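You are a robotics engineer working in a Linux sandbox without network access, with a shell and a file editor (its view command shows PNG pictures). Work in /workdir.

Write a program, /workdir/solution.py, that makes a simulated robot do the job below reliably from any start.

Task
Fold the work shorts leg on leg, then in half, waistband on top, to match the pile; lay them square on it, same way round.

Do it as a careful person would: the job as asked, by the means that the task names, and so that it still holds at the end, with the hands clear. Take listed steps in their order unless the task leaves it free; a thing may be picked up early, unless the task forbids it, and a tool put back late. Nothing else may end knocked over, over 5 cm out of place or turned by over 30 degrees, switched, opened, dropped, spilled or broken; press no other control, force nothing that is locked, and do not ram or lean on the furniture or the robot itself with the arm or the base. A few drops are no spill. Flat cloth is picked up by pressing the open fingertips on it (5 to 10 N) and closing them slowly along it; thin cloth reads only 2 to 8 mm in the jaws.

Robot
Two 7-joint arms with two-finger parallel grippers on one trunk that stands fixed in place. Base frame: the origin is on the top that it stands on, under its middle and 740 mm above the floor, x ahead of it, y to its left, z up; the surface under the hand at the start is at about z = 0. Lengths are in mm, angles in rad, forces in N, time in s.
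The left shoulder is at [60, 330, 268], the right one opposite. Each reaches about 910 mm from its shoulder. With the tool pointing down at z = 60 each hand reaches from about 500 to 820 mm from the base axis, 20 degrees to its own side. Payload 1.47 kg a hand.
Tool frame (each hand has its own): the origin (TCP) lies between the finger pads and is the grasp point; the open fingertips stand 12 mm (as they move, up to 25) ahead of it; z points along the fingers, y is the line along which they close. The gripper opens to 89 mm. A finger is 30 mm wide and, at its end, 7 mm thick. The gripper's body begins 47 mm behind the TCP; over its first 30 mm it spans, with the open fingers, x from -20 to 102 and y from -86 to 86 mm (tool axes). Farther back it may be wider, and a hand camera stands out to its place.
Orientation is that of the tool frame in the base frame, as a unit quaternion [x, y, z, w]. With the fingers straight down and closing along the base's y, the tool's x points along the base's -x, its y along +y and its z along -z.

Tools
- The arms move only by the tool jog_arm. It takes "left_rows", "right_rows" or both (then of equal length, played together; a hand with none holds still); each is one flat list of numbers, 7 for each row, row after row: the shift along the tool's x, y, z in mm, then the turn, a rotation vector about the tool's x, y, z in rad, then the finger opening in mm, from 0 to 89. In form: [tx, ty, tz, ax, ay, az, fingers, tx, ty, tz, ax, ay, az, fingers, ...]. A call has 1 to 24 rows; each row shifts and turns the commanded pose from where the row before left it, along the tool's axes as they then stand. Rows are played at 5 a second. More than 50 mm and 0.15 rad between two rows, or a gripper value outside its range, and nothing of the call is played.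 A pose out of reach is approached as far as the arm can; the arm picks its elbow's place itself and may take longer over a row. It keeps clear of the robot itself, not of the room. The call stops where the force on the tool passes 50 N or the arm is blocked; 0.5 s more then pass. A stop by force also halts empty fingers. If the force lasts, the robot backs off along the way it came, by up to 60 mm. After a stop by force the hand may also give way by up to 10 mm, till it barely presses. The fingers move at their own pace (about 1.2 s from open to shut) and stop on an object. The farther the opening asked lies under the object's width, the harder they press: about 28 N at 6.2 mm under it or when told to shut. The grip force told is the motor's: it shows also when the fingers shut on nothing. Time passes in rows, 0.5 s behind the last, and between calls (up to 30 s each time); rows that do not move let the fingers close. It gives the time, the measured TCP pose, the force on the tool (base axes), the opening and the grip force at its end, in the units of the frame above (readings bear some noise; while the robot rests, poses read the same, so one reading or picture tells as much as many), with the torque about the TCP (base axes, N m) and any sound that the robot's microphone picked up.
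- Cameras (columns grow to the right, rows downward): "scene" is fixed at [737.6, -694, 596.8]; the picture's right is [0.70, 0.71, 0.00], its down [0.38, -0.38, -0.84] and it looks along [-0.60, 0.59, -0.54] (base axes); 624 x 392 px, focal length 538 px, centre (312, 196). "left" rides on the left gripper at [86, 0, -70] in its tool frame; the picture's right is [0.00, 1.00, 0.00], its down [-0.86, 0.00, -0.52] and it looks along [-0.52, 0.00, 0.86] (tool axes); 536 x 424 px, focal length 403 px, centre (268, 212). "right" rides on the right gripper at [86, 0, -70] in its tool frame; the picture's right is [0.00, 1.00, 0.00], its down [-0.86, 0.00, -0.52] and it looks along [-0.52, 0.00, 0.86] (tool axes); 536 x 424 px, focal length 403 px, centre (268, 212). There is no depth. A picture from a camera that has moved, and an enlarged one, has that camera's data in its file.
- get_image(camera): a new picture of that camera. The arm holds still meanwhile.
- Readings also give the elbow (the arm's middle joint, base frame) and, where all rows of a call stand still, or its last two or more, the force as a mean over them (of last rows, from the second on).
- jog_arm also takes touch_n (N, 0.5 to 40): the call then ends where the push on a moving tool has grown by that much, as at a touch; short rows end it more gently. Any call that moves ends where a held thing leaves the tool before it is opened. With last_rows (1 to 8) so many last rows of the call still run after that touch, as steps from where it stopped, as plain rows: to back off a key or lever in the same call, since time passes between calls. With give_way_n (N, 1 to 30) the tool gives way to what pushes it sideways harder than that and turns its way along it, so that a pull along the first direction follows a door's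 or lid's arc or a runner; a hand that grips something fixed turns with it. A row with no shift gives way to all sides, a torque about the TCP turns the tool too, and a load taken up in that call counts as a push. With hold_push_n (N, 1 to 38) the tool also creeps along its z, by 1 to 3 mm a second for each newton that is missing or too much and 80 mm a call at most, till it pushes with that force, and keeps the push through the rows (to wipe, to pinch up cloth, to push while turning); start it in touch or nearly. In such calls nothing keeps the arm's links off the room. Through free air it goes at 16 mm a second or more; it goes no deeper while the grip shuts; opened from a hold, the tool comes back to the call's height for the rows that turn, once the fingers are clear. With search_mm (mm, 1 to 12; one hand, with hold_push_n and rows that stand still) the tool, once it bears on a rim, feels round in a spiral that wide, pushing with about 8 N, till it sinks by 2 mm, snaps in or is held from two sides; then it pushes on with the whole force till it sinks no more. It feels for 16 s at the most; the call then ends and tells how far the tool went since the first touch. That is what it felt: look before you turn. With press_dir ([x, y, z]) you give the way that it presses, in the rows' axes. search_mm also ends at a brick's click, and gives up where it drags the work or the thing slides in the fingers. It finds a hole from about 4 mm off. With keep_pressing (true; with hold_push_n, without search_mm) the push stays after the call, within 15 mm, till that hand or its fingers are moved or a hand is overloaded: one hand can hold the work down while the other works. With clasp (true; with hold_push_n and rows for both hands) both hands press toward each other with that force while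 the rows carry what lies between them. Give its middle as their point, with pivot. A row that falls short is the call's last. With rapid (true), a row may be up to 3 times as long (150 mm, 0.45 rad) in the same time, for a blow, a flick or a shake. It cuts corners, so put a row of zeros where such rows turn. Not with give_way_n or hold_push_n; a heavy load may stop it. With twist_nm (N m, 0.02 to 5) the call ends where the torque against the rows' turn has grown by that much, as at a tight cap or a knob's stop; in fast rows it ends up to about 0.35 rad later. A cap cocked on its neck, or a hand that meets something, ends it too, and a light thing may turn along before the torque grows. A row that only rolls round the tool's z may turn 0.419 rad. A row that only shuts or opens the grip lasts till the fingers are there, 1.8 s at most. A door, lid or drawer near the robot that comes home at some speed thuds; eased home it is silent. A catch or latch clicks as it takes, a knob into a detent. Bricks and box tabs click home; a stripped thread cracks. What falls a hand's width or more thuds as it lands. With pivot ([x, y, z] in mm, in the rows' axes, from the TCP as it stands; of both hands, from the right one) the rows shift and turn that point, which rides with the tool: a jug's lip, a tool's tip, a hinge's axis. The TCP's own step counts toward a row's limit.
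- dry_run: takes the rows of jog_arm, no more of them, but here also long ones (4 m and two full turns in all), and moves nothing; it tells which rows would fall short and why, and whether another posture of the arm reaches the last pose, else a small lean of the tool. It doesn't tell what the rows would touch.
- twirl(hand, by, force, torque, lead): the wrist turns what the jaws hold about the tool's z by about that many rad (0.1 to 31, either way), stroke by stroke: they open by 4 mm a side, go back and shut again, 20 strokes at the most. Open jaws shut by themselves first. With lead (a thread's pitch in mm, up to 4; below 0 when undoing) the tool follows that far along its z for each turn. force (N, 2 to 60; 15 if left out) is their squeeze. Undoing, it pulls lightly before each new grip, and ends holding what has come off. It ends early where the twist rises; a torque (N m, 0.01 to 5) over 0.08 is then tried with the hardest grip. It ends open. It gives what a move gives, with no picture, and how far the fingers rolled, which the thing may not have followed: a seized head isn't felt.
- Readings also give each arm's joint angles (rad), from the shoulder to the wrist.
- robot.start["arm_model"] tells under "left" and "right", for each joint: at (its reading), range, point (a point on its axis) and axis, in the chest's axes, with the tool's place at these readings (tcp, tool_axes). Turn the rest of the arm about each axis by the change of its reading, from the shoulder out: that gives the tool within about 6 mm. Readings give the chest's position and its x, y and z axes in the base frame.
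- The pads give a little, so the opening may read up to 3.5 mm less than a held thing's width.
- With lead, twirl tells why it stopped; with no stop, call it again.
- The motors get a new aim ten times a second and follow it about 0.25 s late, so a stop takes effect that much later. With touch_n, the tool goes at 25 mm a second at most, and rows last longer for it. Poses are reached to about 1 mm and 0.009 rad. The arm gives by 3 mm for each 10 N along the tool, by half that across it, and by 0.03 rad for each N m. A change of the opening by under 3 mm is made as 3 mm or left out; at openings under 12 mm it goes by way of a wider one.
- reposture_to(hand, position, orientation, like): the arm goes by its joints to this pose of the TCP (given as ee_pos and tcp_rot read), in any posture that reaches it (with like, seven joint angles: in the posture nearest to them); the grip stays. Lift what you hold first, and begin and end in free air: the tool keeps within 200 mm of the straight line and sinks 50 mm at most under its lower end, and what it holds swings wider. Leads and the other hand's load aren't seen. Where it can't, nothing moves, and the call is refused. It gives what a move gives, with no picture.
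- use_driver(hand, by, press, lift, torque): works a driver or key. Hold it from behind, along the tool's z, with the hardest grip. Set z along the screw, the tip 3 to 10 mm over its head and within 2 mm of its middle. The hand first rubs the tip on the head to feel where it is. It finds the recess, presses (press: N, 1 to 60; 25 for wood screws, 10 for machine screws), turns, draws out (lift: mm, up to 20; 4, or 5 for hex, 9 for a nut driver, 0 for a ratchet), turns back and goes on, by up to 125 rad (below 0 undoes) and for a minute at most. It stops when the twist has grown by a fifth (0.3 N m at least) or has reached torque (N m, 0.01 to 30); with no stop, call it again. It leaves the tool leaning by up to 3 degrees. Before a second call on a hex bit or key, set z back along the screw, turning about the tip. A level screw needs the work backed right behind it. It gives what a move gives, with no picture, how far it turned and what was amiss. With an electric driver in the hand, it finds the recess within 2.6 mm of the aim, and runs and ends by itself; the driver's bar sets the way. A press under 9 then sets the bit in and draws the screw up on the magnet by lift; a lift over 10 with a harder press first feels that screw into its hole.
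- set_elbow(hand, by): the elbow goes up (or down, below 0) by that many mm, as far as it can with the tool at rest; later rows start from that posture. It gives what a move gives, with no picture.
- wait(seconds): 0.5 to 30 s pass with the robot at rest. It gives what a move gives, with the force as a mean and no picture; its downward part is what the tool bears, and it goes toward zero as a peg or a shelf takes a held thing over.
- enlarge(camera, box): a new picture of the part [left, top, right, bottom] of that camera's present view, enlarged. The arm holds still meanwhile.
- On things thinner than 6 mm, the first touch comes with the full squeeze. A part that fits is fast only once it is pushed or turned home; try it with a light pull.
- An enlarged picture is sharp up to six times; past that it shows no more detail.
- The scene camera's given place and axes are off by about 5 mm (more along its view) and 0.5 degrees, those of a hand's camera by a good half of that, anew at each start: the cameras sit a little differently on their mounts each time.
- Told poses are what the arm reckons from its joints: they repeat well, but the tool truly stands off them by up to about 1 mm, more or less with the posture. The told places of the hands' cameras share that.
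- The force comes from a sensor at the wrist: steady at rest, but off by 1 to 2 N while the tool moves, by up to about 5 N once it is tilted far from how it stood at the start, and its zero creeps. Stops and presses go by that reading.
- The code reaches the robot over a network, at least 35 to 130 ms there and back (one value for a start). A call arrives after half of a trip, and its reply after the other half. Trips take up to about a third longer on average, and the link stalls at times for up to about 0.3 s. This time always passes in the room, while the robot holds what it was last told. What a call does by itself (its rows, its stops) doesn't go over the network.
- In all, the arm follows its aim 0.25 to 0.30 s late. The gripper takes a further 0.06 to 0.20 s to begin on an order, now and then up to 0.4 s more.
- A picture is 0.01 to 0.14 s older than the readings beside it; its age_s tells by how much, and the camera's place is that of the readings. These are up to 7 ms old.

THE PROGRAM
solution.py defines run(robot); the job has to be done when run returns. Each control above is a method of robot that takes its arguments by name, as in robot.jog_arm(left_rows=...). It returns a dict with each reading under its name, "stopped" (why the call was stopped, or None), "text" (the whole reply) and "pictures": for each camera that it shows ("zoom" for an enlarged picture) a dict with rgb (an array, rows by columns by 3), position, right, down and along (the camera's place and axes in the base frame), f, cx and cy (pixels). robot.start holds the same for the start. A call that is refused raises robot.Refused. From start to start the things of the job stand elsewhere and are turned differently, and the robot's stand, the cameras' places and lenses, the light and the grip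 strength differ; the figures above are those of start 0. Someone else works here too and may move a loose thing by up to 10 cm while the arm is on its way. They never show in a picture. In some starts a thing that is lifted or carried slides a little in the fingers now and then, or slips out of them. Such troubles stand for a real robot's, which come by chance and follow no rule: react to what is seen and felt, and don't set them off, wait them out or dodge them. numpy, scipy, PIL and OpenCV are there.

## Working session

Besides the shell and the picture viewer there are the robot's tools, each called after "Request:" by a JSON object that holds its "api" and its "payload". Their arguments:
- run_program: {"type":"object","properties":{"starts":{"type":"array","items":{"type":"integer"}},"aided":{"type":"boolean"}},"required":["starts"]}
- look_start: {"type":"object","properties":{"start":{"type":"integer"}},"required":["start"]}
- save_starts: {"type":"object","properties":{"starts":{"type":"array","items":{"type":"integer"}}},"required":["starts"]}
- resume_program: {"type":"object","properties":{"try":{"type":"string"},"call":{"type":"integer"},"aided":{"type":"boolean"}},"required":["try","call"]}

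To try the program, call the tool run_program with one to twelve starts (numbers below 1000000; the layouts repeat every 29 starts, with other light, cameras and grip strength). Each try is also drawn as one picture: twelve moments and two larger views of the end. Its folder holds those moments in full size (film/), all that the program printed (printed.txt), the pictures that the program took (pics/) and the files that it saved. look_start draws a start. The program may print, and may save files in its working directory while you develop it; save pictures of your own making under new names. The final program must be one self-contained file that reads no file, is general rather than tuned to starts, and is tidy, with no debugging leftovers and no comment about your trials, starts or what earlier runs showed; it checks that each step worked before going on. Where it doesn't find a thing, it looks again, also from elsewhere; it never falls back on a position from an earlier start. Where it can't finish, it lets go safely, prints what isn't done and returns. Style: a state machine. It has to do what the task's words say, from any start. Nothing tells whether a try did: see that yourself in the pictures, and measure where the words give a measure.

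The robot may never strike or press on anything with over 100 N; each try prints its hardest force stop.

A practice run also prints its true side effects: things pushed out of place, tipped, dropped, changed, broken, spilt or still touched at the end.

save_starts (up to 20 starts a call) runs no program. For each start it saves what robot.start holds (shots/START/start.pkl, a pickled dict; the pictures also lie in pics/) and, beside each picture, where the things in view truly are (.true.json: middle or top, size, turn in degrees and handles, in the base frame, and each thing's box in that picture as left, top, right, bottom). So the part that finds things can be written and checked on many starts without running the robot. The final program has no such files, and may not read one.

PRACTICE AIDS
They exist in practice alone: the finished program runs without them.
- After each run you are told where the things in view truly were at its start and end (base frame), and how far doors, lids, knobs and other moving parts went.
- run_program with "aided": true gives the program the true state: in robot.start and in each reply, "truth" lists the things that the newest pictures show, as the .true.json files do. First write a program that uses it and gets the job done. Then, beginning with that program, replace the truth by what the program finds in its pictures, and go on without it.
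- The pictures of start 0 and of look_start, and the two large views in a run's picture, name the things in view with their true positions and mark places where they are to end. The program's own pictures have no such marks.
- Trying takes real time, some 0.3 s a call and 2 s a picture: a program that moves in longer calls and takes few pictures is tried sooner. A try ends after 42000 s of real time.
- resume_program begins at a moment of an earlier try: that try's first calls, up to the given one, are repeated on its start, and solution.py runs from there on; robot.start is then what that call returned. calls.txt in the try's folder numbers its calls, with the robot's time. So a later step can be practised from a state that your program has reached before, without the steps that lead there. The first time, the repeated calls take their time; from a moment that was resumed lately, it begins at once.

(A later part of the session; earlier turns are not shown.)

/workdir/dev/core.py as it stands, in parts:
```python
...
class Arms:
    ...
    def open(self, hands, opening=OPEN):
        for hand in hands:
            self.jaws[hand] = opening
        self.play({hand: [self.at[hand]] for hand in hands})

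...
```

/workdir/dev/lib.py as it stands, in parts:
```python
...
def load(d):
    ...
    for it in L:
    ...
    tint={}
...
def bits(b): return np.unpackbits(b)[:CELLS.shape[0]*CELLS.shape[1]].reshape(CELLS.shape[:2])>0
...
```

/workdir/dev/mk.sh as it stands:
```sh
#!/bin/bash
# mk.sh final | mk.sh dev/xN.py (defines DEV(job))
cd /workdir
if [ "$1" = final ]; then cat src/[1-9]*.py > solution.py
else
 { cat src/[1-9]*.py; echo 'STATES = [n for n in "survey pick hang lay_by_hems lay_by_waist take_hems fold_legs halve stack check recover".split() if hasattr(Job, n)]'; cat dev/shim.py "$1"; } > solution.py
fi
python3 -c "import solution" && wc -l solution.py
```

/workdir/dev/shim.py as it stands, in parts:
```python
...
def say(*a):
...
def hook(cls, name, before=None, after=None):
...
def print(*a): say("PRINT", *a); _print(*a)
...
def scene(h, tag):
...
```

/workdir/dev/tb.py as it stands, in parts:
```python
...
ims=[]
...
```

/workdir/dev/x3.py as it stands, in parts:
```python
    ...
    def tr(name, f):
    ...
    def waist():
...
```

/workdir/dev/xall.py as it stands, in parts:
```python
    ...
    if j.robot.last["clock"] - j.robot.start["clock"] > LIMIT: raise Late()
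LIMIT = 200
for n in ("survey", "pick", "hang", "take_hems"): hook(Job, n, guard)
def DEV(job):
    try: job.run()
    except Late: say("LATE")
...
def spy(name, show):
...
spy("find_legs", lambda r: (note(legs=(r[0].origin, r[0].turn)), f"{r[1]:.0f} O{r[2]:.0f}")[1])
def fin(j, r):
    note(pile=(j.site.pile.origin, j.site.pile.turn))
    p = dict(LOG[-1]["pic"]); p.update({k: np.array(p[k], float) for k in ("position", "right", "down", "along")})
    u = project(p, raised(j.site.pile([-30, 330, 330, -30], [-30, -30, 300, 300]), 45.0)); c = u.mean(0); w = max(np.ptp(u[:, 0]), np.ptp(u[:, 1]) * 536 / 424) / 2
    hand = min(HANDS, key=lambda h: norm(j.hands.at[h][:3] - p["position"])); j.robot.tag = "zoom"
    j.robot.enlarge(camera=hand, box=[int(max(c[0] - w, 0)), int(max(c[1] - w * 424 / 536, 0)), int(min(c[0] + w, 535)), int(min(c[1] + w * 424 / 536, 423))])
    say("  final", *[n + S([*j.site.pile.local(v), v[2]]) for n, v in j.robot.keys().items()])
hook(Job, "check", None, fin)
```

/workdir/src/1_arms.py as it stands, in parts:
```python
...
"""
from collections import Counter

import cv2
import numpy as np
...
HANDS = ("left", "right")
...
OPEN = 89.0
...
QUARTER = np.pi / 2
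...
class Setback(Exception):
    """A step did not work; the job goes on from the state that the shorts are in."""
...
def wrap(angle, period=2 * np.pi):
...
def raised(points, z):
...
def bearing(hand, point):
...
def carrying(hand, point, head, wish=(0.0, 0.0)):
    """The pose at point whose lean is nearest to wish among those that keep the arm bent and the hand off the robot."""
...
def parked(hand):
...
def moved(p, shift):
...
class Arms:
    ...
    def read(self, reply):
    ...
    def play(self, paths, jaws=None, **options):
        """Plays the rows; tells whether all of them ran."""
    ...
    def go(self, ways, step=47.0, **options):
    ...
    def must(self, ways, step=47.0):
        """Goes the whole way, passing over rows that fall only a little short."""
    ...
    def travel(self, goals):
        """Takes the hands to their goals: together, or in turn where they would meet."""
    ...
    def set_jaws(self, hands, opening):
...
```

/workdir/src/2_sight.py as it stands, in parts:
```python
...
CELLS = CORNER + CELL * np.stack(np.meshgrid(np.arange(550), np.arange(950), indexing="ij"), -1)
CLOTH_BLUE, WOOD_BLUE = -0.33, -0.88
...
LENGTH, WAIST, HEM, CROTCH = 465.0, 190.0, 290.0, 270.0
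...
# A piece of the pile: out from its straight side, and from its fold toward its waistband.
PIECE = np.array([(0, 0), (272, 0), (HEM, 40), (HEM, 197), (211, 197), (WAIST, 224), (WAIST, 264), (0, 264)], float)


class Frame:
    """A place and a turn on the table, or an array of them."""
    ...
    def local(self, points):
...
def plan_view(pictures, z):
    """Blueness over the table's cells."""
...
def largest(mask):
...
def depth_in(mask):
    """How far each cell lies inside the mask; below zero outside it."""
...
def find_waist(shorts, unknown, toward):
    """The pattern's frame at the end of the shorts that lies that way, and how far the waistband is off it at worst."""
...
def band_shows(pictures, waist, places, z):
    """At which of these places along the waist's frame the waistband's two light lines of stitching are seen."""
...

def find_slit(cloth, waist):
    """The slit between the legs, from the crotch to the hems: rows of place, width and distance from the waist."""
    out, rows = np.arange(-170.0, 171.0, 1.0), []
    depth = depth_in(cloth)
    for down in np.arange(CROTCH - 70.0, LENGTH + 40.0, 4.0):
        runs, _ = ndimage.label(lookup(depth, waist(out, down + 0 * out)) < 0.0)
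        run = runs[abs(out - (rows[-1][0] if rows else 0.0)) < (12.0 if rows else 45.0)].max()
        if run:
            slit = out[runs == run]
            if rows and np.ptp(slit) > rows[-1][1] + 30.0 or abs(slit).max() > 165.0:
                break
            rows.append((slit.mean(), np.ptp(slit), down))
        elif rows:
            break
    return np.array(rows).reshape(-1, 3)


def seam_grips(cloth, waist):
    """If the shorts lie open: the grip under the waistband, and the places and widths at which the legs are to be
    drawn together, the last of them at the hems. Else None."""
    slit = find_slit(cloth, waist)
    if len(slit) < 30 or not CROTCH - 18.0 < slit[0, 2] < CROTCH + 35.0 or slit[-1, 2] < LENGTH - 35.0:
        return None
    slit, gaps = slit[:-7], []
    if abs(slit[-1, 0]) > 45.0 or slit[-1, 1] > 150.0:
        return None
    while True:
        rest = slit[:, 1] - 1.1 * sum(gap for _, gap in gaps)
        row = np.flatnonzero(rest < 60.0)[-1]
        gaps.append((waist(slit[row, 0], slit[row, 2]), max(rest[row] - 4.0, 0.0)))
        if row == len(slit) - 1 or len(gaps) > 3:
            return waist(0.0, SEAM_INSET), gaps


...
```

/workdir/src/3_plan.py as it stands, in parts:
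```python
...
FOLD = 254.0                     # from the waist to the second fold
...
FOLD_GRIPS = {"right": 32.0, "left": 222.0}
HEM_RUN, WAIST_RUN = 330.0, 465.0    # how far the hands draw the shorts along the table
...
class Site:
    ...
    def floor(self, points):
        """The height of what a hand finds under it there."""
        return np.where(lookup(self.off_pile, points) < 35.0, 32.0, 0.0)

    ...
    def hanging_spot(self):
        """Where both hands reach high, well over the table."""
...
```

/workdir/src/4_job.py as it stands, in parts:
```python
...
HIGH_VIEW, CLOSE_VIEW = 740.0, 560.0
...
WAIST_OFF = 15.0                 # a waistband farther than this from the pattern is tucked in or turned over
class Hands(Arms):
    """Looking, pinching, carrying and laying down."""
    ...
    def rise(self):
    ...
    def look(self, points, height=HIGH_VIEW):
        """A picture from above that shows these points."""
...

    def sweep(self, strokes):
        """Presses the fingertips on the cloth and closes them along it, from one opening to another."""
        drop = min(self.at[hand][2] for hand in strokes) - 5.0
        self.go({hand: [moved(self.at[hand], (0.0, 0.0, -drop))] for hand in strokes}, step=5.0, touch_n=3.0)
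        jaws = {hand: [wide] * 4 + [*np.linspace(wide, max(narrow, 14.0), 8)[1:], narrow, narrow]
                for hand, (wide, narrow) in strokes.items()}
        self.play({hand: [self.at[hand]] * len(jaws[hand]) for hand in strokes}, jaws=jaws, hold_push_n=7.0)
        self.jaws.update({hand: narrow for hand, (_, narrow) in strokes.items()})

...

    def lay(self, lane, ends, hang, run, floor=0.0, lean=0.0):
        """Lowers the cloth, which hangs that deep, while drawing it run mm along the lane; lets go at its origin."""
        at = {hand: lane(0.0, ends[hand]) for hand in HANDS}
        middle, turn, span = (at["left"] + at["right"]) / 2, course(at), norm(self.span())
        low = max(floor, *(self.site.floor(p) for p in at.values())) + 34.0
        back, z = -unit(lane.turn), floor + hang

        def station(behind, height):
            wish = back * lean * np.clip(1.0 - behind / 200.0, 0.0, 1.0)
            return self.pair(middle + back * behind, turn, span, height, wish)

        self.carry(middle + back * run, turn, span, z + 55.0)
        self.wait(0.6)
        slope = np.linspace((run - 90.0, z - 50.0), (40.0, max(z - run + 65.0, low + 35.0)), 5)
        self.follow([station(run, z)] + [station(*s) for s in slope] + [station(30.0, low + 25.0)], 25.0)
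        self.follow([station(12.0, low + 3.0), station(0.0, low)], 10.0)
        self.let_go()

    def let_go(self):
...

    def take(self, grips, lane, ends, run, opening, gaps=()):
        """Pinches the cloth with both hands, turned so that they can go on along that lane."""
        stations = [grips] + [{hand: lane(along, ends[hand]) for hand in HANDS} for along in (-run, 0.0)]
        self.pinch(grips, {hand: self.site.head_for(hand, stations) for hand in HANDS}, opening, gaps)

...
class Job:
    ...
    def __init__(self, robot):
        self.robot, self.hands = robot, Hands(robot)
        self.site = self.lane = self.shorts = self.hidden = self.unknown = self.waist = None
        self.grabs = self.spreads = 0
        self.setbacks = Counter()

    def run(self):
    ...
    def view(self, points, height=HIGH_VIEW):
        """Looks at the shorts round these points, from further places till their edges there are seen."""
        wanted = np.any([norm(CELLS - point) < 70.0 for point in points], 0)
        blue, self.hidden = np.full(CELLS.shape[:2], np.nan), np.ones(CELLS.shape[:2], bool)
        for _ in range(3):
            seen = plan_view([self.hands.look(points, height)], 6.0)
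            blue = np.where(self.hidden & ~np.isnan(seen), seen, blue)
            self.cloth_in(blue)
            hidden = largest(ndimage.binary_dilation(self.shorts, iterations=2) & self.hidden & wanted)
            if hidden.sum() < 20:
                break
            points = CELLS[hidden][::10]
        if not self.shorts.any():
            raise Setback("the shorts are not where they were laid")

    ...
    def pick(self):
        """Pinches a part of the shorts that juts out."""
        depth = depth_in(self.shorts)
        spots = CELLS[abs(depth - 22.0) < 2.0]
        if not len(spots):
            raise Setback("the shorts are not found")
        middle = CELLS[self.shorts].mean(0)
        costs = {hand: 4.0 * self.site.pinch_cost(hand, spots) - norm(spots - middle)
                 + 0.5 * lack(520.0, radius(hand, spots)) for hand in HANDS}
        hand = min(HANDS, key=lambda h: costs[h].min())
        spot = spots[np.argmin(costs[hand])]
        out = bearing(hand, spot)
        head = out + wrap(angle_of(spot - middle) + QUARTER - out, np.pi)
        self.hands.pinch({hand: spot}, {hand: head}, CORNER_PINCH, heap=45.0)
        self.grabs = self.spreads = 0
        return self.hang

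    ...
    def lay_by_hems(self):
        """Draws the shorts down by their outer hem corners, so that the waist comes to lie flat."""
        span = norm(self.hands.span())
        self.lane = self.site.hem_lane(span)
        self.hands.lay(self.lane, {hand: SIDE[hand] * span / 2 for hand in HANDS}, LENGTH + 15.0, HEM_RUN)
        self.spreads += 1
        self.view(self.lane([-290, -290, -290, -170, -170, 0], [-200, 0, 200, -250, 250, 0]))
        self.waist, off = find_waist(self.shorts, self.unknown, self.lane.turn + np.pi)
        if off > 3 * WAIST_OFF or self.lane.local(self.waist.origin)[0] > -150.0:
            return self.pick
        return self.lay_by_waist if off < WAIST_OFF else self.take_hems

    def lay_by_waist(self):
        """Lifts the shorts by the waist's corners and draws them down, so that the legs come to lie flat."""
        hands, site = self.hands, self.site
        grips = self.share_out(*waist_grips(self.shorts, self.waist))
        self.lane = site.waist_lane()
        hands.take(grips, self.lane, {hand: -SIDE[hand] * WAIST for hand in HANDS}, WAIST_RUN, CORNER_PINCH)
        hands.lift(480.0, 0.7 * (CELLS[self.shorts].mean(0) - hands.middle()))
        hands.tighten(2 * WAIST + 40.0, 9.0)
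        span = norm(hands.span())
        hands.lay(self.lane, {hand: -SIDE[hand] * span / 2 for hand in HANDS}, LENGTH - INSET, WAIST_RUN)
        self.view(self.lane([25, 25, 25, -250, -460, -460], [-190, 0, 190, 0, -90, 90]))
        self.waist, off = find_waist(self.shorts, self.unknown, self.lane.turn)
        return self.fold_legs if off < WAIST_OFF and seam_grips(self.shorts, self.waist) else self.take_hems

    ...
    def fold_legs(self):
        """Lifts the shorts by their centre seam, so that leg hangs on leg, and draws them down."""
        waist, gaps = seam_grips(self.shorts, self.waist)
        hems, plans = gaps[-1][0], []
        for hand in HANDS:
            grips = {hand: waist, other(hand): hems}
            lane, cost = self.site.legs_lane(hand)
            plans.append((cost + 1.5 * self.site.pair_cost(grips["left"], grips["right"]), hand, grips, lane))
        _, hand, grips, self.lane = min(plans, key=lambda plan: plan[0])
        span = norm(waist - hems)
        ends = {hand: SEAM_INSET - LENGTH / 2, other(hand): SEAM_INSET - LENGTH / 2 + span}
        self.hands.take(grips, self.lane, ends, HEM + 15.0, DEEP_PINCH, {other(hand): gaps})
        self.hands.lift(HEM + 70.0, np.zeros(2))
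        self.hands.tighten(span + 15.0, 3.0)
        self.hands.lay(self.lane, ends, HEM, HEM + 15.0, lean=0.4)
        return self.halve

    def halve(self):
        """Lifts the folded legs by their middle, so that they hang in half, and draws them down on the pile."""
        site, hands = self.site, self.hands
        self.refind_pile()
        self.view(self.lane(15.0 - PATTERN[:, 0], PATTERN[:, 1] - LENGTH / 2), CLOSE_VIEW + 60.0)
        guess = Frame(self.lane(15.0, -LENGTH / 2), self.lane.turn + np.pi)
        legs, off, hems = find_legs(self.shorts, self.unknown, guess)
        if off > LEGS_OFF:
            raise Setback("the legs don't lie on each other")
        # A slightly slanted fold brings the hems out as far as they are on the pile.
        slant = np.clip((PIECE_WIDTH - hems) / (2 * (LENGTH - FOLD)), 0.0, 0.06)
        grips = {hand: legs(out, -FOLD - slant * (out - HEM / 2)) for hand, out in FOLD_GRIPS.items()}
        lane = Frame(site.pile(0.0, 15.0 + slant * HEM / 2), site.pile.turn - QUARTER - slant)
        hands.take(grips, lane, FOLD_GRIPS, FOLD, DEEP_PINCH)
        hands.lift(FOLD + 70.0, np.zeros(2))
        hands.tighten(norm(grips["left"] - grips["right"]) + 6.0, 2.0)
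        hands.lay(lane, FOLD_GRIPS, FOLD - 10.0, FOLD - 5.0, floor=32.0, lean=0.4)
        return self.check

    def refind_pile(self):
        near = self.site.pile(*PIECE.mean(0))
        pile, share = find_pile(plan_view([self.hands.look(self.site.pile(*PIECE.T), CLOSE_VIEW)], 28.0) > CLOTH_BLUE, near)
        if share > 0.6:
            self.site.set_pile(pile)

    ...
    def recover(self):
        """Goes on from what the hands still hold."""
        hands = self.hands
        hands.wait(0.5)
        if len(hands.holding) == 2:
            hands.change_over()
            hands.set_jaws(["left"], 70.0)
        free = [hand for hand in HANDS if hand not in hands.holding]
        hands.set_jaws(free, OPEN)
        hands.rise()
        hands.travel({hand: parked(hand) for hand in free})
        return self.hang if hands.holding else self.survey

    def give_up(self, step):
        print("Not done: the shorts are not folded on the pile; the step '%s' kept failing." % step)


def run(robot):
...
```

View /workdir/dev/a.png

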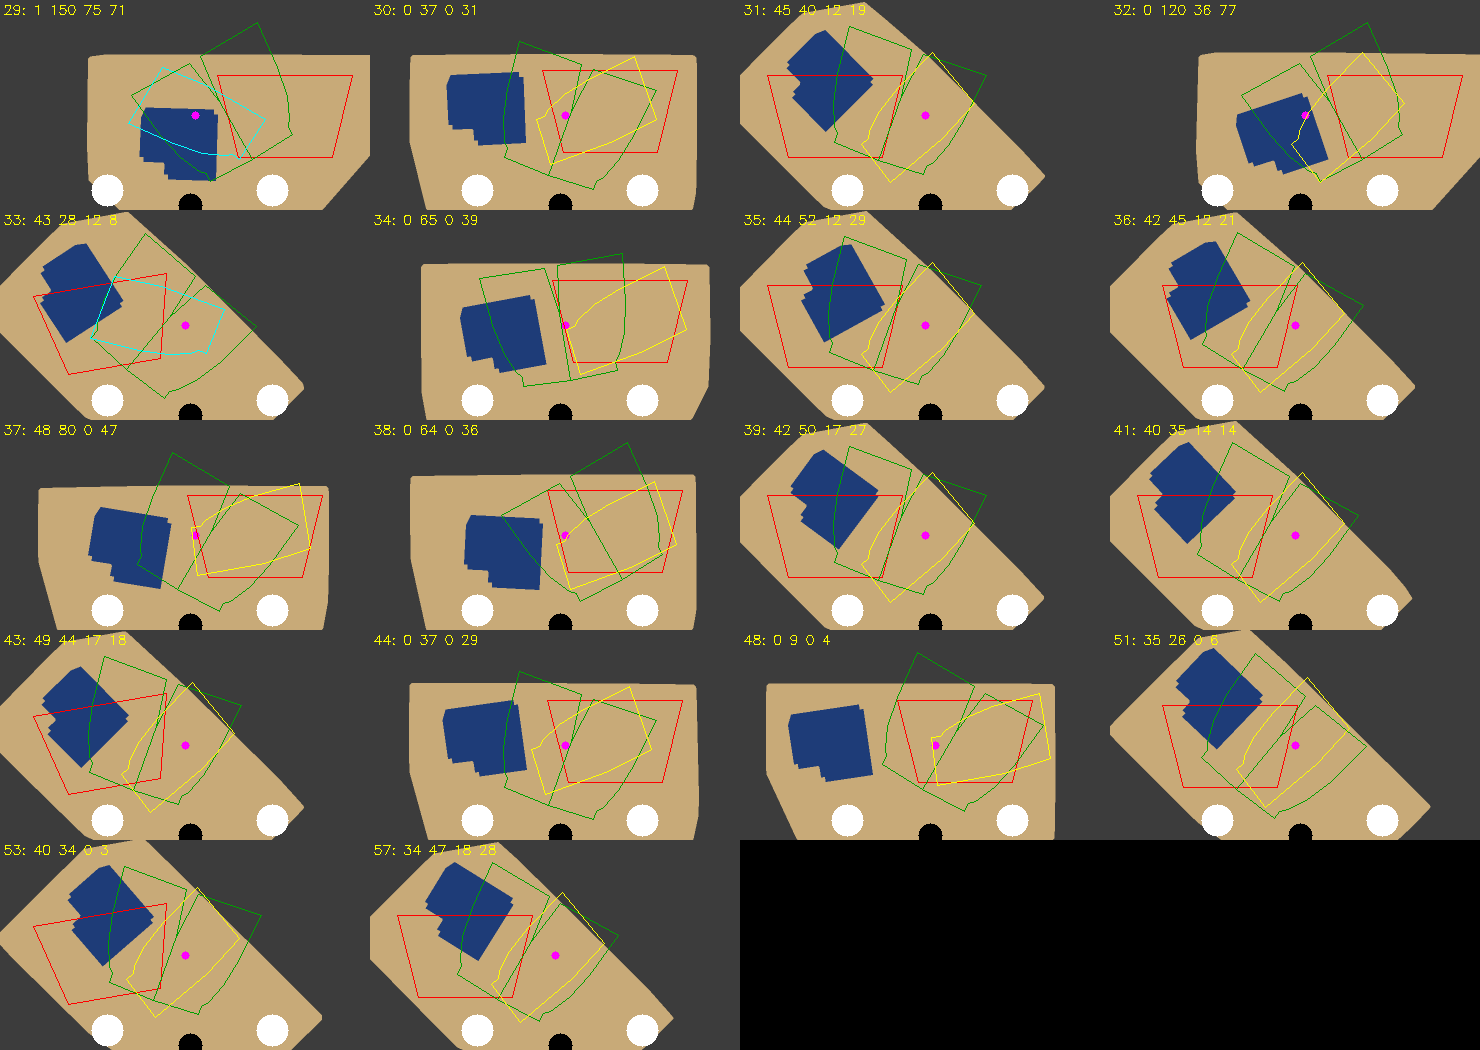

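```bash
cd /workdir && cat > dev/sub.py <<'E'
def sub(path, pairs):
    s=open(path).read()
    for a,b in pairs:
        assert s.count(a)==1,(path,a,s.count(a))
        s=s.replace(a,b)
    open(path,'w').write(s)
E
python3 - <<'E'
exec(open('dev/sub.py').read())
sub('src/4_job.py',[
('''    def lay(self, lane, ends, hang, run, floor=0.0, lean=0.0):
        """Lowers the cloth, which hangs that deep, while drawing it run mm along the lane; lets go at its origin."""
''','''    def lay(self, lane, ends, hang, run, lead=90.0, floor=0.0, lean=0.0):
        """Lowers the cloth, which hangs that deep, while drawing it run mm along the lane; lets go at its origin.
        Over the first lead mm only its end trails, so that it can't tuck under."""
'''),
('''        slope = np.linspace((run - 90.0, z - 50.0), (40.0, max(z - run + 65.0, low + 35.0)), 5)
''','''        slope = np.linspace((run - lead, z - 50.0), (40.0, max(z - run + lead - 25.0, low + 35.0)), 5)
'''),
('''    def sweep(self, strokes):
        """Presses the fingertips on the cloth and closes them along it, from one opening to another."""
        drop = min(self.at[hand][2] for hand in strokes) - 5.0
        self.go({hand: [moved(self.at[hand], (0.0, 0.0, -drop))] for hand in strokes}, step=5.0, touch_n=3.0)
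''','''    def touch(self, hands):
        drop = min(self.at[hand][2] for hand in hands) - 5.0
        self.go({hand: [moved(self.at[hand], (0.0, 0.0, -drop))] for hand in hands}, step=5.0, touch_n=3.0)

    def pat(self, places):
        """Presses the cloth on the pile flat at these places."""
        above = {hand: [carrying(hand, raised(p, PILE_TOP + 75.0), self.at[hand][3])] for hand, p in places.items()}
        self.must(above)
        self.touch(places)
        self.play({hand: [self.at[hand]] * 6 for hand in places}, hold_push_n=6.0)
        self.go(above, 20.0)

    def sweep(self, strokes):
        """Presses the fingertips on the cloth and closes them along it, from one opening to another."""
        self.touch(strokes)
'''),
('''    def take(self, grips, lane''','''    def put_down(self):
        """Lowers what a single hand holds on the table, lets go and parks both hands."""
        if len(self.holding) == 1:
            hand, = self.holding
            spot = self.site.hanging_spot()
            self.travel({hand: carrying(hand, raised(spot, max(self.at[hand][2], 200.0)), bearing(hand, spot))})
            self.must({hand: [carrying(hand, raised(spot, 120.0), bearing(hand, spot))]}, 25.0)
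        if self.holding:
            self.let_go()
        self.rise()
        self.travel({hand: parked(hand) for hand in HANDS})

    def take(self, grips, lane'''),
('''        self.site = self.lane = self.shorts = self.hidden = self.unknown = self.waist = None
''','''        self.site = self.lane = self.pictures = self.shorts = self.hidden = self.unknown = self.waist = None
'''),
('''        for _ in range(3):
            seen = plan_view([self.hands.look(points, height)], 6.0)
''','''        self.pictures = []
        for _ in range(3):
            self.pictures.append(self.hands.look(points, height))
            seen = plan_view(self.pictures[-1:], 6.0)
'''),
('''        """Pinches a part of the shorts that juts out."""
        depth = depth_in(self.shorts)
        spots = CELLS[abs(depth - 22.0) < 2.0]
        if not len(spots):
            raise Setback("the shorts are not found")
        middle = CELLS[self.shorts].mean(0)
''','''        """Pinches a part of the shorts that juts out."""
        if self.shorts.any():
            spots, middle = CELLS[abs(depth_in(self.shorts) - 22.0) < 2.0], CELLS[self.shorts].mean(0)
        elif self.lifted:
            # Shorts that don't show beside the pile lie on it: its hem corner and its middle are tried in turn.
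            spots = self.site.pile(*(([250.0], [170.0]), ([140.0], [130.0]))[self.setbacks["pick"] % 2])
            middle = self.site.pile.origin
        else:
            raise Setback("the shorts are not found")
'''),
('''        self.grabs = self.spreads = 0
        return self.hang
''','''        self.grabs, self.spreads, self.lifted = 0, 0, True
        return self.hang
'''),
('''        self.grabs = self.spreads = 0
        self.setbacks''','''        self.grabs, self.spreads, self.lifted = 0, 0, False
        self.setbacks'''),
('''LENGTH + 15.0, HEM_RUN)
''','''LENGTH - 28.0, HEM_RUN, lead=150.0)
'''),
('''        if off > 3 * WAIST_OFF or self.lane.local(self.waist.origin)[0] > -150.0:
            return self.pick
        return self.lay_by_waist if off < WAIST_OFF else self.take_hems
''','''        band = band_shows(self.pictures, self.waist, (-150.0, 0.0, 150.0), 10.0)
        if band.all() and off < 1.6 * WAIST_OFF:
            return self.lay_by_waist
        square = abs(wrap(self.waist.turn + QUARTER - self.lane.turn)) < 0.4
        trails = square and self.lane.local(self.waist.origin)[0] < -150.0
        return self.take_hems if trails and (band.sum() > 1 or off < 3 * WAIST_OFF) else self.pick
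'''),
('''if off < WAIST_OFF and seam_grips(self.shorts, self.waist) else''','''if off < WAIST_OFF and seam_grips(self.shorts | self.unknown, self.waist) else'''),
('''        waist, gaps = seam_grips(self.shorts, self.waist)''','''        waist, gaps = seam_grips(self.shorts | self.unknown, self.waist)'''),
('''site.pile(0.0, 15.0 + slant * HEM / 2)''','''site.pile(4.0, 21.0 + slant * HEM / 2)'''),
('''        hands.lay(lane, FOLD_GRIPS, FOLD - 10.0, FOLD - 5.0, floor=32.0, lean=0.4)
        return self.check
''','''        hands.lay(lane, FOLD_GRIPS, FOLD - 10.0, FOLD - 5.0, floor=PILE_TOP, lean=0.4)
        return self.smooth

    def smooth(self):
        """Pats the fold flat where the hands held it."""
        self.hands.pat({"right": self.site.pile(18.0, 32.0), "left": self.site.pile(250.0, 32.0)})
        return self.check
'''),
('''        self.hands.look(self.site.pile(*PIECE.T), CLOSE_VIEW)
        return None
''','''        """Sees that nothing sticks out over the pile, and that the waistband shows on top where the pile's does."""
        pile = self.site.pile
        picture = self.hands.look(pile(*PIECE.T), CLOSE_VIEW)
        cloth = ndimage.binary_opening(plan_view([picture], PILE_TOP + 15.0) > CLOTH_BLUE, iterations=2)
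        cells = pile.local(CELLS[largest(cloth & (self.site.off_pile < 60.0))])
        if (abs(cells - PILE_MIDDLE) - PILE_SIZE / 2).max(initial=0.0) > 15.0:
            raise Setback("the shorts stick out over the pile")
        if band_shows([picture], Frame(pile(0.0, PIECE[-1, 1]), pile.turn + np.pi), (-40.0, -95.0, -150.0), 50.0).sum() < 2:
            raise Setback("the waistband doesn't show on top")
        return self.finish

    def finish(self):
        self.hands.put_down()
        print("Done: the shorts lie folded on the pile.")
'''),
('''        hands.travel({hand: parked(hand) for hand in free})
        return self.hang if hands.holding else self.survey
''','''        hands.travel({hand: parked(hand) for hand in free})
        if self.setbacks["hang"] % 4 == 3:
            hands.put_down()
            self.setbacks["hang"] += 1
        return self.hang if hands.holding else self.survey
'''),
('''        print("Not done: the shorts are not folded on the pile; the step '%s' kept failing." % step)
''','''        with suppress(Setback, self.robot.Refused):
            self.hands.put_down()
        self.hands.set_jaws(HANDS, OPEN)
        print("Not done: the shorts are not folded on the pile; the step '%s' kept failing." % step)
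'''),
])
sub('src/1_arms.py',[('from collections import Counter\n','from collections import Counter\nfrom contextlib import suppress\n')])
sub('src/2_sight.py',[('''(WAIST, 264), (0, 264)], float)
''','''(WAIST, 264), (0, 264)], float)
PILE_MIDDLE, PILE_SIZE, PILE_TOP = np.array([154.0, 134.0]), np.array([317.0, 278.0]), 32.0
''')])
sub('src/3_plan.py',[('< 35.0, 32.0, 0.0)','< 35.0, PILE_TOP, 0.0)')])
E
python3 - <<'E'
exec(open('/workdir/dev/lib.py').read())
for d in sorted(x[14:] for x in glob.glob('/workdir/runs/02[56]_*')):
  L=load(d)
  for k,it in enumerate(L):
    n=it.get('notes',{})
    if it['tag']=='check':
      pile=Frame(*n['pile']); p=it['pic']
      cloth = ndimage.binary_opening(plan_view([p], PILE_TOP + 15.0) > CLOTH_BLUE, iterations=2); c=pile.local(CELLS[largest(cloth)])-PILE_MIDDLE
      print(d,'final',np.round(-c.min(0)-PILE_SIZE/2),np.round(c.max(0)-PILE_SIZE/2),band_shows([p], Frame(pile(0.0, PIECE[-1, 1]), pile.turn + np.pi), (-40.0, -95.0, -150.0), 50.0))
    if 'shorts' in n and it['tag'] in('lay_by_hems','lay_by_waist'):
      sh,un=bits(n['shorts']),bits(n['unknown']); lane=Frame(*n['lane']); w,off=find_waist(sh,un,lane.turn+(np.pi if 'hems' in it['tag'] else 0))
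      if 'hems' in it['tag']: print(d,'hems',f"{off:4.0f}",band_shows([it['pic']],w,(-150.,0.,150.),10.),round(wrap(w.turn+QUARTER-lane.turn),2),int(lane.local(w.origin)[0]))
      else: sl=find_slit(sh|un,w); print(d,'flat',f"{off:4.0f}",sl[[0,-1]].tolist() if len(sl) else None,seam_grips(sh|un,w) is not None)
E
```

```text
025_start30 hems    8 [ True  True  True] -0.14 -173
025_start30 flat    9 [[-7.5, 7.0, 268.0], [-9.0, 92.0, 440.0]] True
025_start30 final [0. 6.] [-11.  -2.] [ True  True  True]
025_start31 hems   54 [False False False] 0.49 -212
025_start34 hems    9 [ True  True  True] -0.11 -221
025_start34 flat   12 [[-13.5, 1.0, 264.0], [-20.0, 76.0, 444.0]] True
025_start34 final [4. 8.] [-18.   5.] [ True  True  True]
025_start35 hems   14 [ True  True  True] -0.12 -207
025_start44 hems   12 [False False False] -0.39 -71
025_start44 hems   25 [False False False] 0.06 -98
025_start44 hems   26 [False False False] 0.05 -74
026_start29 hems   34 [False False False] -0.2 -107
026_start29 hems   14 [ True  True  True] 0.03 -211
026_start29 flat    3 [[-31.0, 2.0, 232.0], [-31.0, 2.0, 232.0]] False
026_start32 hems   15 [ True  True  True] 0.2 -202
026_start32 flat    8 [[-2.5, 11.0, 276.0], [1.5, 91.0, 452.0]] True
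026_start32 final [0. 9.] [-15.   3.] [ True  True  True]
026_start33 hems   15 [False False False] 0.43 -177
026_start33 flat   24 [[20.5, 13.0, 204.0], [71.0, 102.0, 348.0]] False
026_start35 hems  inf [False False False] -0.29 -97
026_start35 hems   15 [False False False] -0.0 -219
026_start38 hems   25 [False False False] 0.06 -229
026_start38 hems   13 [ True  True  True] -0.0 -166
026_start38 flat    4 [[8.0, 12.0, 276.0], [13.5, 107.0, 444.0]] True
026_start38 final [-6.  2.] [-16.  -1.] [ True  True False]
026_start44 hems   60 [False  True  True] 0.03 -227
026_start44 hems    7 [ True  True  True] -0.11 -253
026_start44 flat   11 [[-13.0, 12.0, 268.0], [-19.0, 102.0, 436.0]] True
026_start44 final [-3.  7.] [-16.  -7.] [ True  True  True]
```

```bash
cd /workdir && python3 - <<'E'
exec(open('dev/sub.py').read())
sub('src/2_sight.py',[('def find_slit(cloth, waist):','def find_slit(shorts, unknown, waist):'),
('''    depth = depth_in(cloth)
    for down''','''    depth = depth_in(shorts | ndimage.binary_dilation(unknown, iterations=3))
    for down'''),
('def seam_grips(cloth, waist):','def seam_grips(shorts, unknown, waist):'),
('slit = find_slit(cloth, waist)','slit = find_slit(shorts, unknown, waist)')])
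s=open('src/4_job.py').read().replace('seam_grips(self.shorts | self.unknown,','seam_grips(self.shorts, self.unknown,'); open('src/4_job.py','w').write(s)
sub('dev/mk.sh',[('halve stack check','halve smooth check')])
sub('dev/xall.py',[('LIMIT = 200','LIMIT = 400'),
('def fin(j, r):','''spy("band_shows", lambda r: "".join("01"[int(v)] for v in r))
def top(j, *a):
    scene(j.hands, "pat"); T = [t for t in j.robot.truth or [] if t["name"].startswith("blue")]
    if T: say("  top", T[0]["top_z"])
hook(Job, "smooth", top, top)
def fin(j, r):'''),
('''hook(Job, "check", None, fin)''','''def looked(h, r, *a):
    if h.robot.tag == "check": fin(JOB[0], r)
hook(Hands, "look", None, looked)
JOB = []'''),
('    try: job.run()','    JOB.append(job)\n    try: job.run()')])
E
python3 - <<'E'
exec(open('/workdir/dev/lib.py').read())
for d in ['026_start29','026_start32']:
  for it in load(d):
    n=it.get('notes',{})
    if 'shorts' in n and it['tag']=='lay_by_waist':
      sh,un=bits(n['shorts']),bits(n['unknown']); lane=Frame(*n['lane']); w,off=find_waist(sh,un,lane.turn)
      print(find_slit(sh,un,w)[[0,-1]].tolist(), seam_grips(sh,un,w))
E
cat dev/x3.py dev/reh.sh
```

```text
[[9.0, 0.0, 268.0], [3.0, 94.0, 440.0]] (array([ 233.38137329, -215.90253416]), [(array([487.75654075, -80.70074357]), np.float64(55.0)), (array([544.55609791, -51.14046099]), np.float64(12.499999999999993))])
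[[-2.5, 11.0, 276.0], [1.5, 91.0, 452.0]] (array([ 232.59284157, -224.71762471]), [(array([480.09248662, -77.43583461]), np.float64(54.0)), (array([546.9351405 , -41.18242618]), np.float64(19.599999999999994))])
# air rehearsal of all lays, 75 mm higher than in earnest
def DEV(job):
    job.survey(); h, site, R = job.hands, job.site, job.robot
    site.floor = lambda p: 60.0 + 0 * norm(np.asarray(p)[..., :2])
    Hands.sweep = lambda self, s: None
    Hands.confirm_hold = lambda self, s: None
    Hands.tighten = lambda self, *a: None
    Hands.let_go = lambda self: self.rise()
    def tr(name, f):
        R.tag = name
        try: f()
        except (Setback, R.Refused) as e: say("FAIL", name, e); h.rise()
    L = site.hem_lane(540.0)
    def hems():
        h.travel({s: carrying(s, raised(site.hanging_spot() + (20.0, SIDE[s] * 270), 540.0), SIDE[s] * QUARTER) for s in HANDS})
        h.lay(L, {s: SIDE[s] * 270 for s in HANDS}, LENGTH + 15.0, HEM_RUN)
    tr("hems", hems)
    W = site.waist_lane()
    def waist():
        h.take(job.share_out(L(-260, 176), L(-260, -176)), W, {s: -SIDE[s] * WAIST for s in HANDS}, WAIST_RUN, CORNER_PINCH)
        h.lift(480.0, 0.7 * (L(-100, 0) - h.middle()))
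        h.lay(W, {s: -SIDE[s] * 180 for s in HANDS}, LENGTH - INSET, WAIST_RUN)
    tr("waist", waist)
    global seam_grips, find_legs
    seam_grips = lambda *a: (W(-30, 0), [(W(-400, 0), 0.0)])
    tr("legs", job.fold_legs)
    find_legs = lambda a, b, g: (g, 0, 290)
    job.view = lambda *a: None; job.refind_pile = lambda: None
    tr("halve", job.halve)
for d in runs/$1_*; do echo "== ${d#runs/}: $(grep -E "^  (lay|pinch)" $d/say.txt | sed -E 's/ (Oa|Ob|Wa|Wb|N):[0-9]+//g; s/^ +//; s/pinch/p/' | tr '\n' ';')";  grep -E "^( ! (short|stop)|FAIL|Trace|.*Error)" $d/say.txt | sed -E 's/row [0-9]+ \(//; s/the arm (would )?//' | cut -c1-200; done
```

```bash
cd /workdir && python3 - <<'E'
exec(open('dev/sub.py').read())
sub('dev/x3.py',[('LENGTH + 15.0, HEM_RUN)','LENGTH - 28.0, HEM_RUN, lead=150.0)'),('L(-260, 176), L(-260, -176)','L(-270, 176), L(-270, -176)'),
('    Hands.sweep =','    Hands.touch = lambda self, s: None\n    _play = Hands.play\n    Hands.play = lambda self, p, jaws=None, hold_push_n=0, **k: _play(self, p, jaws, **k)\n    Hands.sweep ='),
('    tr("halve", job.halve)','    tr("halve", job.halve)\n    tr("smooth", job.smooth)\n    tr("finish", job.finish)')])
E
dev/mk.sh dev/x3.py
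```

```text
1359 solution.py
```

Request:
{"api": "run_program", "payload": {"starts": [29,31,33,34,35,37,41,57], "aided": true}}

```text
start 29: the program ran to its end; ended at 113 s after 46 calls; force stops 0; side effects: none; picture: runs/027_start29/film.png
truly, at the start (base frame, mm): blue work shorts middle [318.0, -344.0, 27.0], its own corners (two of the hem, then the upper outer ends) [[272.0, -307.0, 2.0], [283.0, -432.0, 1.0], [278.0, -374.0, 13.0], [229.0, -346.0, 1.0]], the middle of its top edge [298.0, -485.0, 34.0], 24% lying open; folded work shorts middle [227.0, 42.0, 24.0], turned 89.0 degrees; folded work shorts middle [247.0, 43.0, 8.0], turned 87.0 degrees
truly, at the end (base frame, mm): blue work shorts middle [318.0, -344.0, 27.0], its own corners (two of the hem, then the upper outer ends) [[272.0, -307.0, 2.0], [283.0, -432.0, 1.0], [278.0, -374.0, 13.0], [229.0, -346.0, 1.0]], the middle of its top edge [298.0, -485.0, 33.0], 24% lying open
Done: the shorts lie folded on the pile.

start 31: the program ran to its end; ended at 112 s after 44 calls; force stops 0; side effects: none; picture: runs/027_start31/film.png
truly, at the start (base frame, mm): blue work shorts middle [241.0, -52.0, 27.0], its own corners (two of the hem, then the upper outer ends) [[227.0, 4.0, 2.0], [160.0, -101.0, 1.0], [191.0, -52.0, 13.0], [169.0, 0.0, 1.0]], the middle of its top edge [139.0, -152.0, 33.0], 24% lying open; folded work shorts middle [500.0, 425.0, 24.0], turned 46.0 degrees; folded work shorts middle [515.0, 414.0, 8.0], turned 44.0 degrees
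truly, at the end (base frame, mm): blue work shorts middle [241.0, -52.0, 27.0], its own corners (two of the hem, then the upper outer ends) [[227.0, 4.0, 2.0], [160.0, -101.0, 1.0], [191.0, -52.0, 13.0], [169.0, 0.0, 1.0]], the middle of its top edge [139.0, -152.0, 33.0], 24% lying open; folded work shorts middle [500.0, 425.0, 24.0], turned 46.0 degrees
Done: the shorts lie folded on the pile.

start 33: the program ran to its end; ended at 115 s after 46 calls; force stops 0; side effects: none; picture: runs/027_start33/film.png
truly, at the start (base frame, mm): blue work shorts middle [203.0, -34.0, 27.0], its own corners (two of the hem, then the upper outer ends) [[196.0, 23.0, 2.0], [117.0, -72.0, 1.0], [153.0, -28.0, 13.0], [138.0, 26.0, 1.0]], the middle of its top edge [90.0, -121.0, 33.0], 24% lying open; folded work shorts middle [493.0, 469.0, 24.0], turned 35.0 degrees; folded work shorts middle [496.0, 450.0, 8.0], turned 32.0 degrees
truly, at the end (base frame, mm): blue work shorts middle [203.0, -34.0, 27.0], its own corners (two of the hem, then the upper outer ends) [[196.0, 23.0, 2.0], [117.0, -72.0, 1.0], [153.0, -28.0, 13.0], [138.0, 26.0, 1.0]], the middle of its top edge [90.0, -121.0, 33.0], 24% lying open; folded work shorts middle [493.0, 469.0, 24.0], turned 35.0 degrees; folded work shorts middle [496.0, 450.0, 8.0], turned 32.0 degrees
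Done: the shorts lie folded on the pile.

start 34: the program ran to its end; ended at 110 s after 44 calls; force stops 0; side effects: none; picture: runs/027_start34/film.png
truly, at the start (base frame, mm): blue work shorts middle [378.0, -238.0, 27.0], its own corners (two of the hem, then the upper outer ends) [[330.0, -206.0, 2.0], [352.0, -328.0, 1.0], [341.0, -272.0, 13.0], [290.0, -248.0, 1.0]], the middle of its top edge [372.0, -380.0, 34.0], 24% lying open; folded work shorts middle [299.0, 233.0, 24.0], turned 102.0 degrees; folded work shorts middle [316.0, 230.0, 8.0], turned 100.0 degrees
truly, at the end (base frame, mm): blue work shorts middle [378.0, -238.0, 27.0], its own corners (two of the hem, then the upper outer ends) [[330.0, -206.0, 2.0], [352.0, -328.0, 1.0], [341.0, -272.0, 13.0], [290.0, -248.0, 1.0]], the middle of its top edge [372.0, -380.0, 34.0], 24% lying open
Done: the shorts lie folded on the pile.

start 35: the program ran to its end; ended at 110 s after 45 calls; force stops 0; side effects: none; picture: runs/027_start35/film.png
truly, at the start (base frame, mm): blue work shorts middle [227.0, -5.0, 27.0], its own corners (two of the hem, then the upper outer ends) [[230.0, 53.0, 2.0], [135.0, -26.0, 1.0], [179.0, 11.0, 13.0], [174.0, 67.0, 1.0]], the middle of its top edge [99.0, -69.0, 34.0], 24% lying open; folded work shorts middle [490.0, 383.0, 24.0], turned 30.0 degrees; folded work shorts middle [488.0, 366.0, 8.0], turned 27.0 degrees
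truly, at the end (base frame, mm): blue work shorts middle [227.0, -5.0, 27.0], its own corners (two of the hem, then the upper outer ends) [[230.0, 53.0, 2.0], [135.0, -26.0, 1.0], [179.0, 11.0, 13.0], [174.0, 67.0, 1.0]], the middle of its top edge [99.0, -69.0, 33.0], 24% lying open
Done: the shorts lie folded on the pile.

start 37: the program ran to its end; ended at 110 s after 44 calls; force stops 0; side effects: none; picture: runs/027_start37/film.png
truly, at the start (base frame, mm): blue work shorts middle [309.0, -142.0, 27.0], its own corners (two of the hem, then the upper outer ends) [[283.0, -90.0, 1.0], [243.0, -208.0, 1.0], [261.0, -153.0, 13.0], [227.0, -109.0, 1.0]], the middle of its top edge [235.0, -263.0, 33.0], 24% lying open; folded work shorts middle [299.0, 250.0, 24.0], turned 82.0 degrees; folded work shorts middle [316.0, 241.0, 8.0], turned 80.0 degrees
truly, at the end (base frame, mm): blue work shorts middle [309.0, -142.0, 27.0], its own corners (two of the hem, then the upper outer ends) [[283.0, -90.0, 1.0], [243.0, -208.0, 1.0], [261.0, -153.0, 13.0], [227.0, -109.0, 1.0]], the middle of its top edge [235.0, -263.0, 33.0], 24% lying open
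Done: the shorts lie folded on the pile.

start 41: the program ran to its end; ended at 120 s after 46 calls; force stops 0; side effects: none; picture: runs/027_start41/film.png
truly, at the start (base frame, mm): blue work shorts middle [188.0, 22.0, 27.0], its own corners (two of the hem, then the upper outer ends) [[175.0, 78.0, 2.0], [106.0, -25.0, 1.0], [137.0, 23.0, 13.0], [117.0, 75.0, 1.0]], the middle of its top edge [85.0, -76.0, 33.0], 24% lying open; folded work shorts middle [530.0, 463.0, 24.0], turned 45.0 degrees; folded work shorts middle [546.0, 451.0, 8.0], turned 43.0 degrees
truly, at the end (base frame, mm): blue work shorts middle [188.0, 22.0, 27.0], its own corners (two of the hem, then the upper outer ends) [[175.0, 78.0, 2.0], [106.0, -25.0, 1.0], [137.0, 23.0, 13.0], [117.0, 75.0, 1.0]], the middle of its top edge [85.0, -76.0, 33.0], 24% lying open; folded work shorts middle [530.0, 463.0, 24.0], turned 45.0 degrees
Done: the shorts lie folded on the pile.

start 57: the program ran to its end; ended at 114 s after 46 calls; force stops 0; side effects: none; picture: runs/027_start57/film.png
truly, at the start (base frame, mm): blue work shorts middle [222.0, -17.0, 27.0], its own corners (two of the hem, then the upper outer ends) [[227.0, 40.0, 2.0], [130.0, -38.0, 1.0], [175.0, -1.0, 13.0], [170.0, 55.0, 1.0]], the middle of its top edge [95.0, -80.0, 33.0], 24% lying open; folded work shorts middle [528.0, 390.0, 24.0], turned 60.0 degrees; folded work shorts middle [539.0, 374.0, 8.0], turned 57.0 degrees
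truly, at the end (base frame, mm): blue work shorts middle [222.0, -17.0, 27.0], its own corners (two of the hem, then the upper outer ends) [[227.0, 40.0, 2.0], [130.0, -38.0, 1.0], [175.0, -1.0, 13.0], [170.0, 55.0, 1.0]], the middle of its top edge [95.0, -80.0, 33.0], 24% lying open
Done: the shorts lie folded on the pile.
```

```bash
cd /workdir && bash dev/reh.sh 027
```

```text
== 027_start29: lay 520,-380 0;p l250,-204 r250,-556;lay 200,-240 210;p r226,-225 l546,-40;lay 460,-100 330;p r454,-76 l293,24;lay 333,-107 -4;
== 027_start31: lay 520,280 0;p l250,456 r250,104;lay 200,200 160;p l228,190 r576,63;lay 240,-20 220;p r264,-22 l414,94;lay 464,250 -47;
== 027_start33: lay 520,360 10;p l224,486 r285,140;lay 200,240 140;p l223,221 r506,-17;lay 240,-20 220;p r264,-22 l414,94;lay 422,297 -59;
== 027_start34: lay 540,-240 0;p l270,-64 r270,-416;lay 200,20 140;p l223,1 r506,-237;lay 240,-240 200;p r262,-251 l443,-192;lay 435,100 8;
== 027_start35: lay 520,380 0;p l250,556 r250,204;lay 200,220 160;p l228,210 r576,83;lay 240,-20 220;p r264,-22 l414,94;lay 408,215 -63;
== 027_start37: lay 520,-260 0;p l250,-84 r250,-436;lay 160,40 150;p l186,25 r506,-160;lay 240,-240 190;p r260,-254 l448,-228;lay 379,83 -11;
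== 027_start41: lay 520,380 0;p l250,556 r250,204;lay 160,-40 210;p r186,-25 l506,160;lay 500,80 340;p r490,102 l314,174;lay 492,282 -48;
== 027_start57: lay 520,380 0;p l250,556 r250,204;lay 200,240 150;p l226,225 r546,40;lay 240,-20 220;p r264,-22 l414,94;lay 541,203 -34;
```

```bash
cd /workdir && dev/mk.sh dev/xall.py
```

```text
1365 solution.py
```

Request:
{"api": "run_program", "payload": {"starts": [29,31,33,35,37,41], "aided": true}}

```text
start 29: the program ran to its end; ended at 567 s after 270 calls; force stops 0; side effects: none; picture: runs/028_start29/film.png
truly, at the start (base frame, mm): blue work shorts middle [318.0, -344.0, 27.0], its own corners (two of the hem, then the upper outer ends) [[272.0, -307.0, 2.0], [283.0, -432.0, 1.0], [278.0, -374.0, 13.0], [229.0, -346.0, 1.0]], the middle of its top edge [298.0, -485.0, 34.0], 24% lying open; folded work shorts middle [227.0, 42.0, 24.0], turned 89.0 degrees; folded work shorts middle [247.0, 43.0, 8.0], turned 87.0 degrees
truly, at the end (base frame, mm): blue work shorts middle [225.0, -1.0, 47.0], its own corners (two of the hem, then the upper outer ends) [[183.0, 184.0, 34.0], [146.0, -1.0, 33.0], [88.0, 37.0, 40.0], [108.0, 74.0, 43.0]], the middle of its top edge [90.0, -111.0, 52.0], 30% lying open
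Done: the shorts lie folded on the pile.

start 31: the program ran to its end; ended at 429 s after 197 calls; force stops 0; side effects: none; picture: runs/028_start31/film.png
truly, at the start (base frame, mm): blue work shorts middle [241.0, -52.0, 27.0], its own corners (two of the hem, then the upper outer ends) [[227.0, 4.0, 2.0], [160.0, -101.0, 1.0], [191.0, -52.0, 13.0], [169.0, 0.0, 1.0]], the middle of its top edge [139.0, -152.0, 33.0], 24% lying open; folded work shorts middle [500.0, 425.0, 24.0], turned 46.0 degrees; folded work shorts middle [515.0, 414.0, 8.0], turned 44.0 degrees
truly, at the end (base frame, mm): blue work shorts middle [486.0, 405.0, 44.0], its own corners (two of the hem, then the upper outer ends) [[543.0, 587.0, 30.0], [571.0, 522.0, 47.0], [443.0, 534.0, 64.0], [411.0, 540.0, 41.0]], the middle of its top edge [324.0, 440.0, 41.0], 29% lying open; folded work shorts middle [500.0, 425.0, 24.0], turned 46.0 degrees
Done: the shorts lie folded on the pile.

start 33: the program ran to its end; ended at 298 s after 140 calls; force stops 0; side effects: none; picture: runs/028_start33/film.png
truly, at the start (base frame, mm): blue work shorts middle [203.0, -34.0, 27.0], its own corners (two of the hem, then the upper outer ends) [[196.0, 23.0, 2.0], [117.0, -72.0, 1.0], [153.0, -28.0, 13.0], [138.0, 26.0, 1.0]], the middle of its top edge [90.0, -121.0, 33.0], 24% lying open; folded work shorts middle [493.0, 469.0, 24.0], turned 35.0 degrees; folded work shorts middle [496.0, 450.0, 8.0], turned 32.0 degrees
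truly, at the end (base frame, mm): blue work shorts middle [481.0, 441.0, 43.0], its own corners (two of the hem, then the upper outer ends) [[575.0, 556.0, 33.0], [542.0, 610.0, 20.0], [481.0, 576.0, 41.0], [461.0, 572.0, 63.0]], the middle of its top edge [305.0, 494.0, 41.0], 29% lying open; folded work shorts middle [495.0, 461.0, 24.0], turned 33.0 degrees; folded work shorts middle [496.0, 443.0, 8.0], turned 30.0 degrees
Done: the shorts lie folded on the pile.

start 35: the program ran to its end; ended at 299 s after 145 calls; force stops 0; side effects: none; picture: runs/028_start35/film.png
truly, at the start (base frame, mm): blue work shorts middle [227.0, -5.0, 27.0], its own corners (two of the hem, then the upper outer ends) [[230.0, 53.0, 2.0], [135.0, -26.0, 1.0], [179.0, 11.0, 13.0], [174.0, 67.0, 1.0]], the middle of its top edge [99.0, -69.0, 34.0], 24% lying open; folded work shorts middle [490.0, 383.0, 24.0], turned 30.0 degrees; folded work shorts middle [488.0, 366.0, 8.0], turned 27.0 degrees
truly, at the end (base frame, mm): blue work shorts middle [474.0, 364.0, 43.0], its own corners (two of the hem, then the upper outer ends) [[587.0, 480.0, 34.0], [556.0, 525.0, 37.0], [455.0, 501.0, 47.0], [462.0, 493.0, 72.0]], the middle of its top edge [297.0, 423.0, 55.0], 30% lying open
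Done: the shorts lie folded on the pile.

start 37: the program ran to its end; ended at 303 s after 146 calls; force stops 0; side effects: none; picture: runs/028_start37/film.png
truly, at the start (base frame, mm): blue work shorts middle [309.0, -142.0, 27.0], its own corners (two of the hem, then the upper outer ends) [[283.0, -90.0, 1.0], [243.0, -208.0, 1.0], [261.0, -153.0, 13.0], [227.0, -109.0, 1.0]], the middle of its top edge [235.0, -263.0, 33.0], 24% lying open; folded work shorts middle [299.0, 250.0, 24.0], turned 82.0 degrees; folded work shorts middle [316.0, 241.0, 8.0], turned 80.0 degrees
truly, at the end (base frame, mm): blue work shorts middle [307.0, 228.0, 43.0], its own corners (two of the hem, then the upper outer ends) [[292.0, 378.0, 33.0], [248.0, 393.0, 38.0], [184.0, 298.0, 53.0], [201.0, 293.0, 57.0]], the middle of its top edge [151.0, 122.0, 51.0], 30% lying open
Done: the shorts lie folded on the pile.

start 41: the program ran to its end; ended at 289 s after 135 calls; force stops 0; side effects: none; picture: runs/028_start41/film.png
truly, at the start (base frame, mm): blue work shorts middle [188.0, 22.0, 27.0], its own corners (two of the hem, then the upper outer ends) [[175.0, 78.0, 2.0], [106.0, -25.0, 1.0], [137.0, 23.0, 13.0], [117.0, 75.0, 1.0]], the middle of its top edge [85.0, -76.0, 33.0], 24% lying open; folded work shorts middle [530.0, 463.0, 24.0], turned 45.0 degrees; folded work shorts middle [546.0, 451.0, 8.0], turned 43.0 degrees
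truly, at the end (base frame, mm): blue work shorts middle [525.0, 438.0, 43.0], its own corners (two of the hem, then the upper outer ends) [[549.0, 621.0, 32.0], [596.0, 584.0, 33.0], [486.0, 583.0, 54.0], [471.0, 564.0, 46.0]], the middle of its top edge [345.0, 462.0, 42.0], 29% lying open; folded work shorts middle [530.0, 463.0, 24.0], turned 45.0 degrees
Done: the shorts lie folded on the pile.
```

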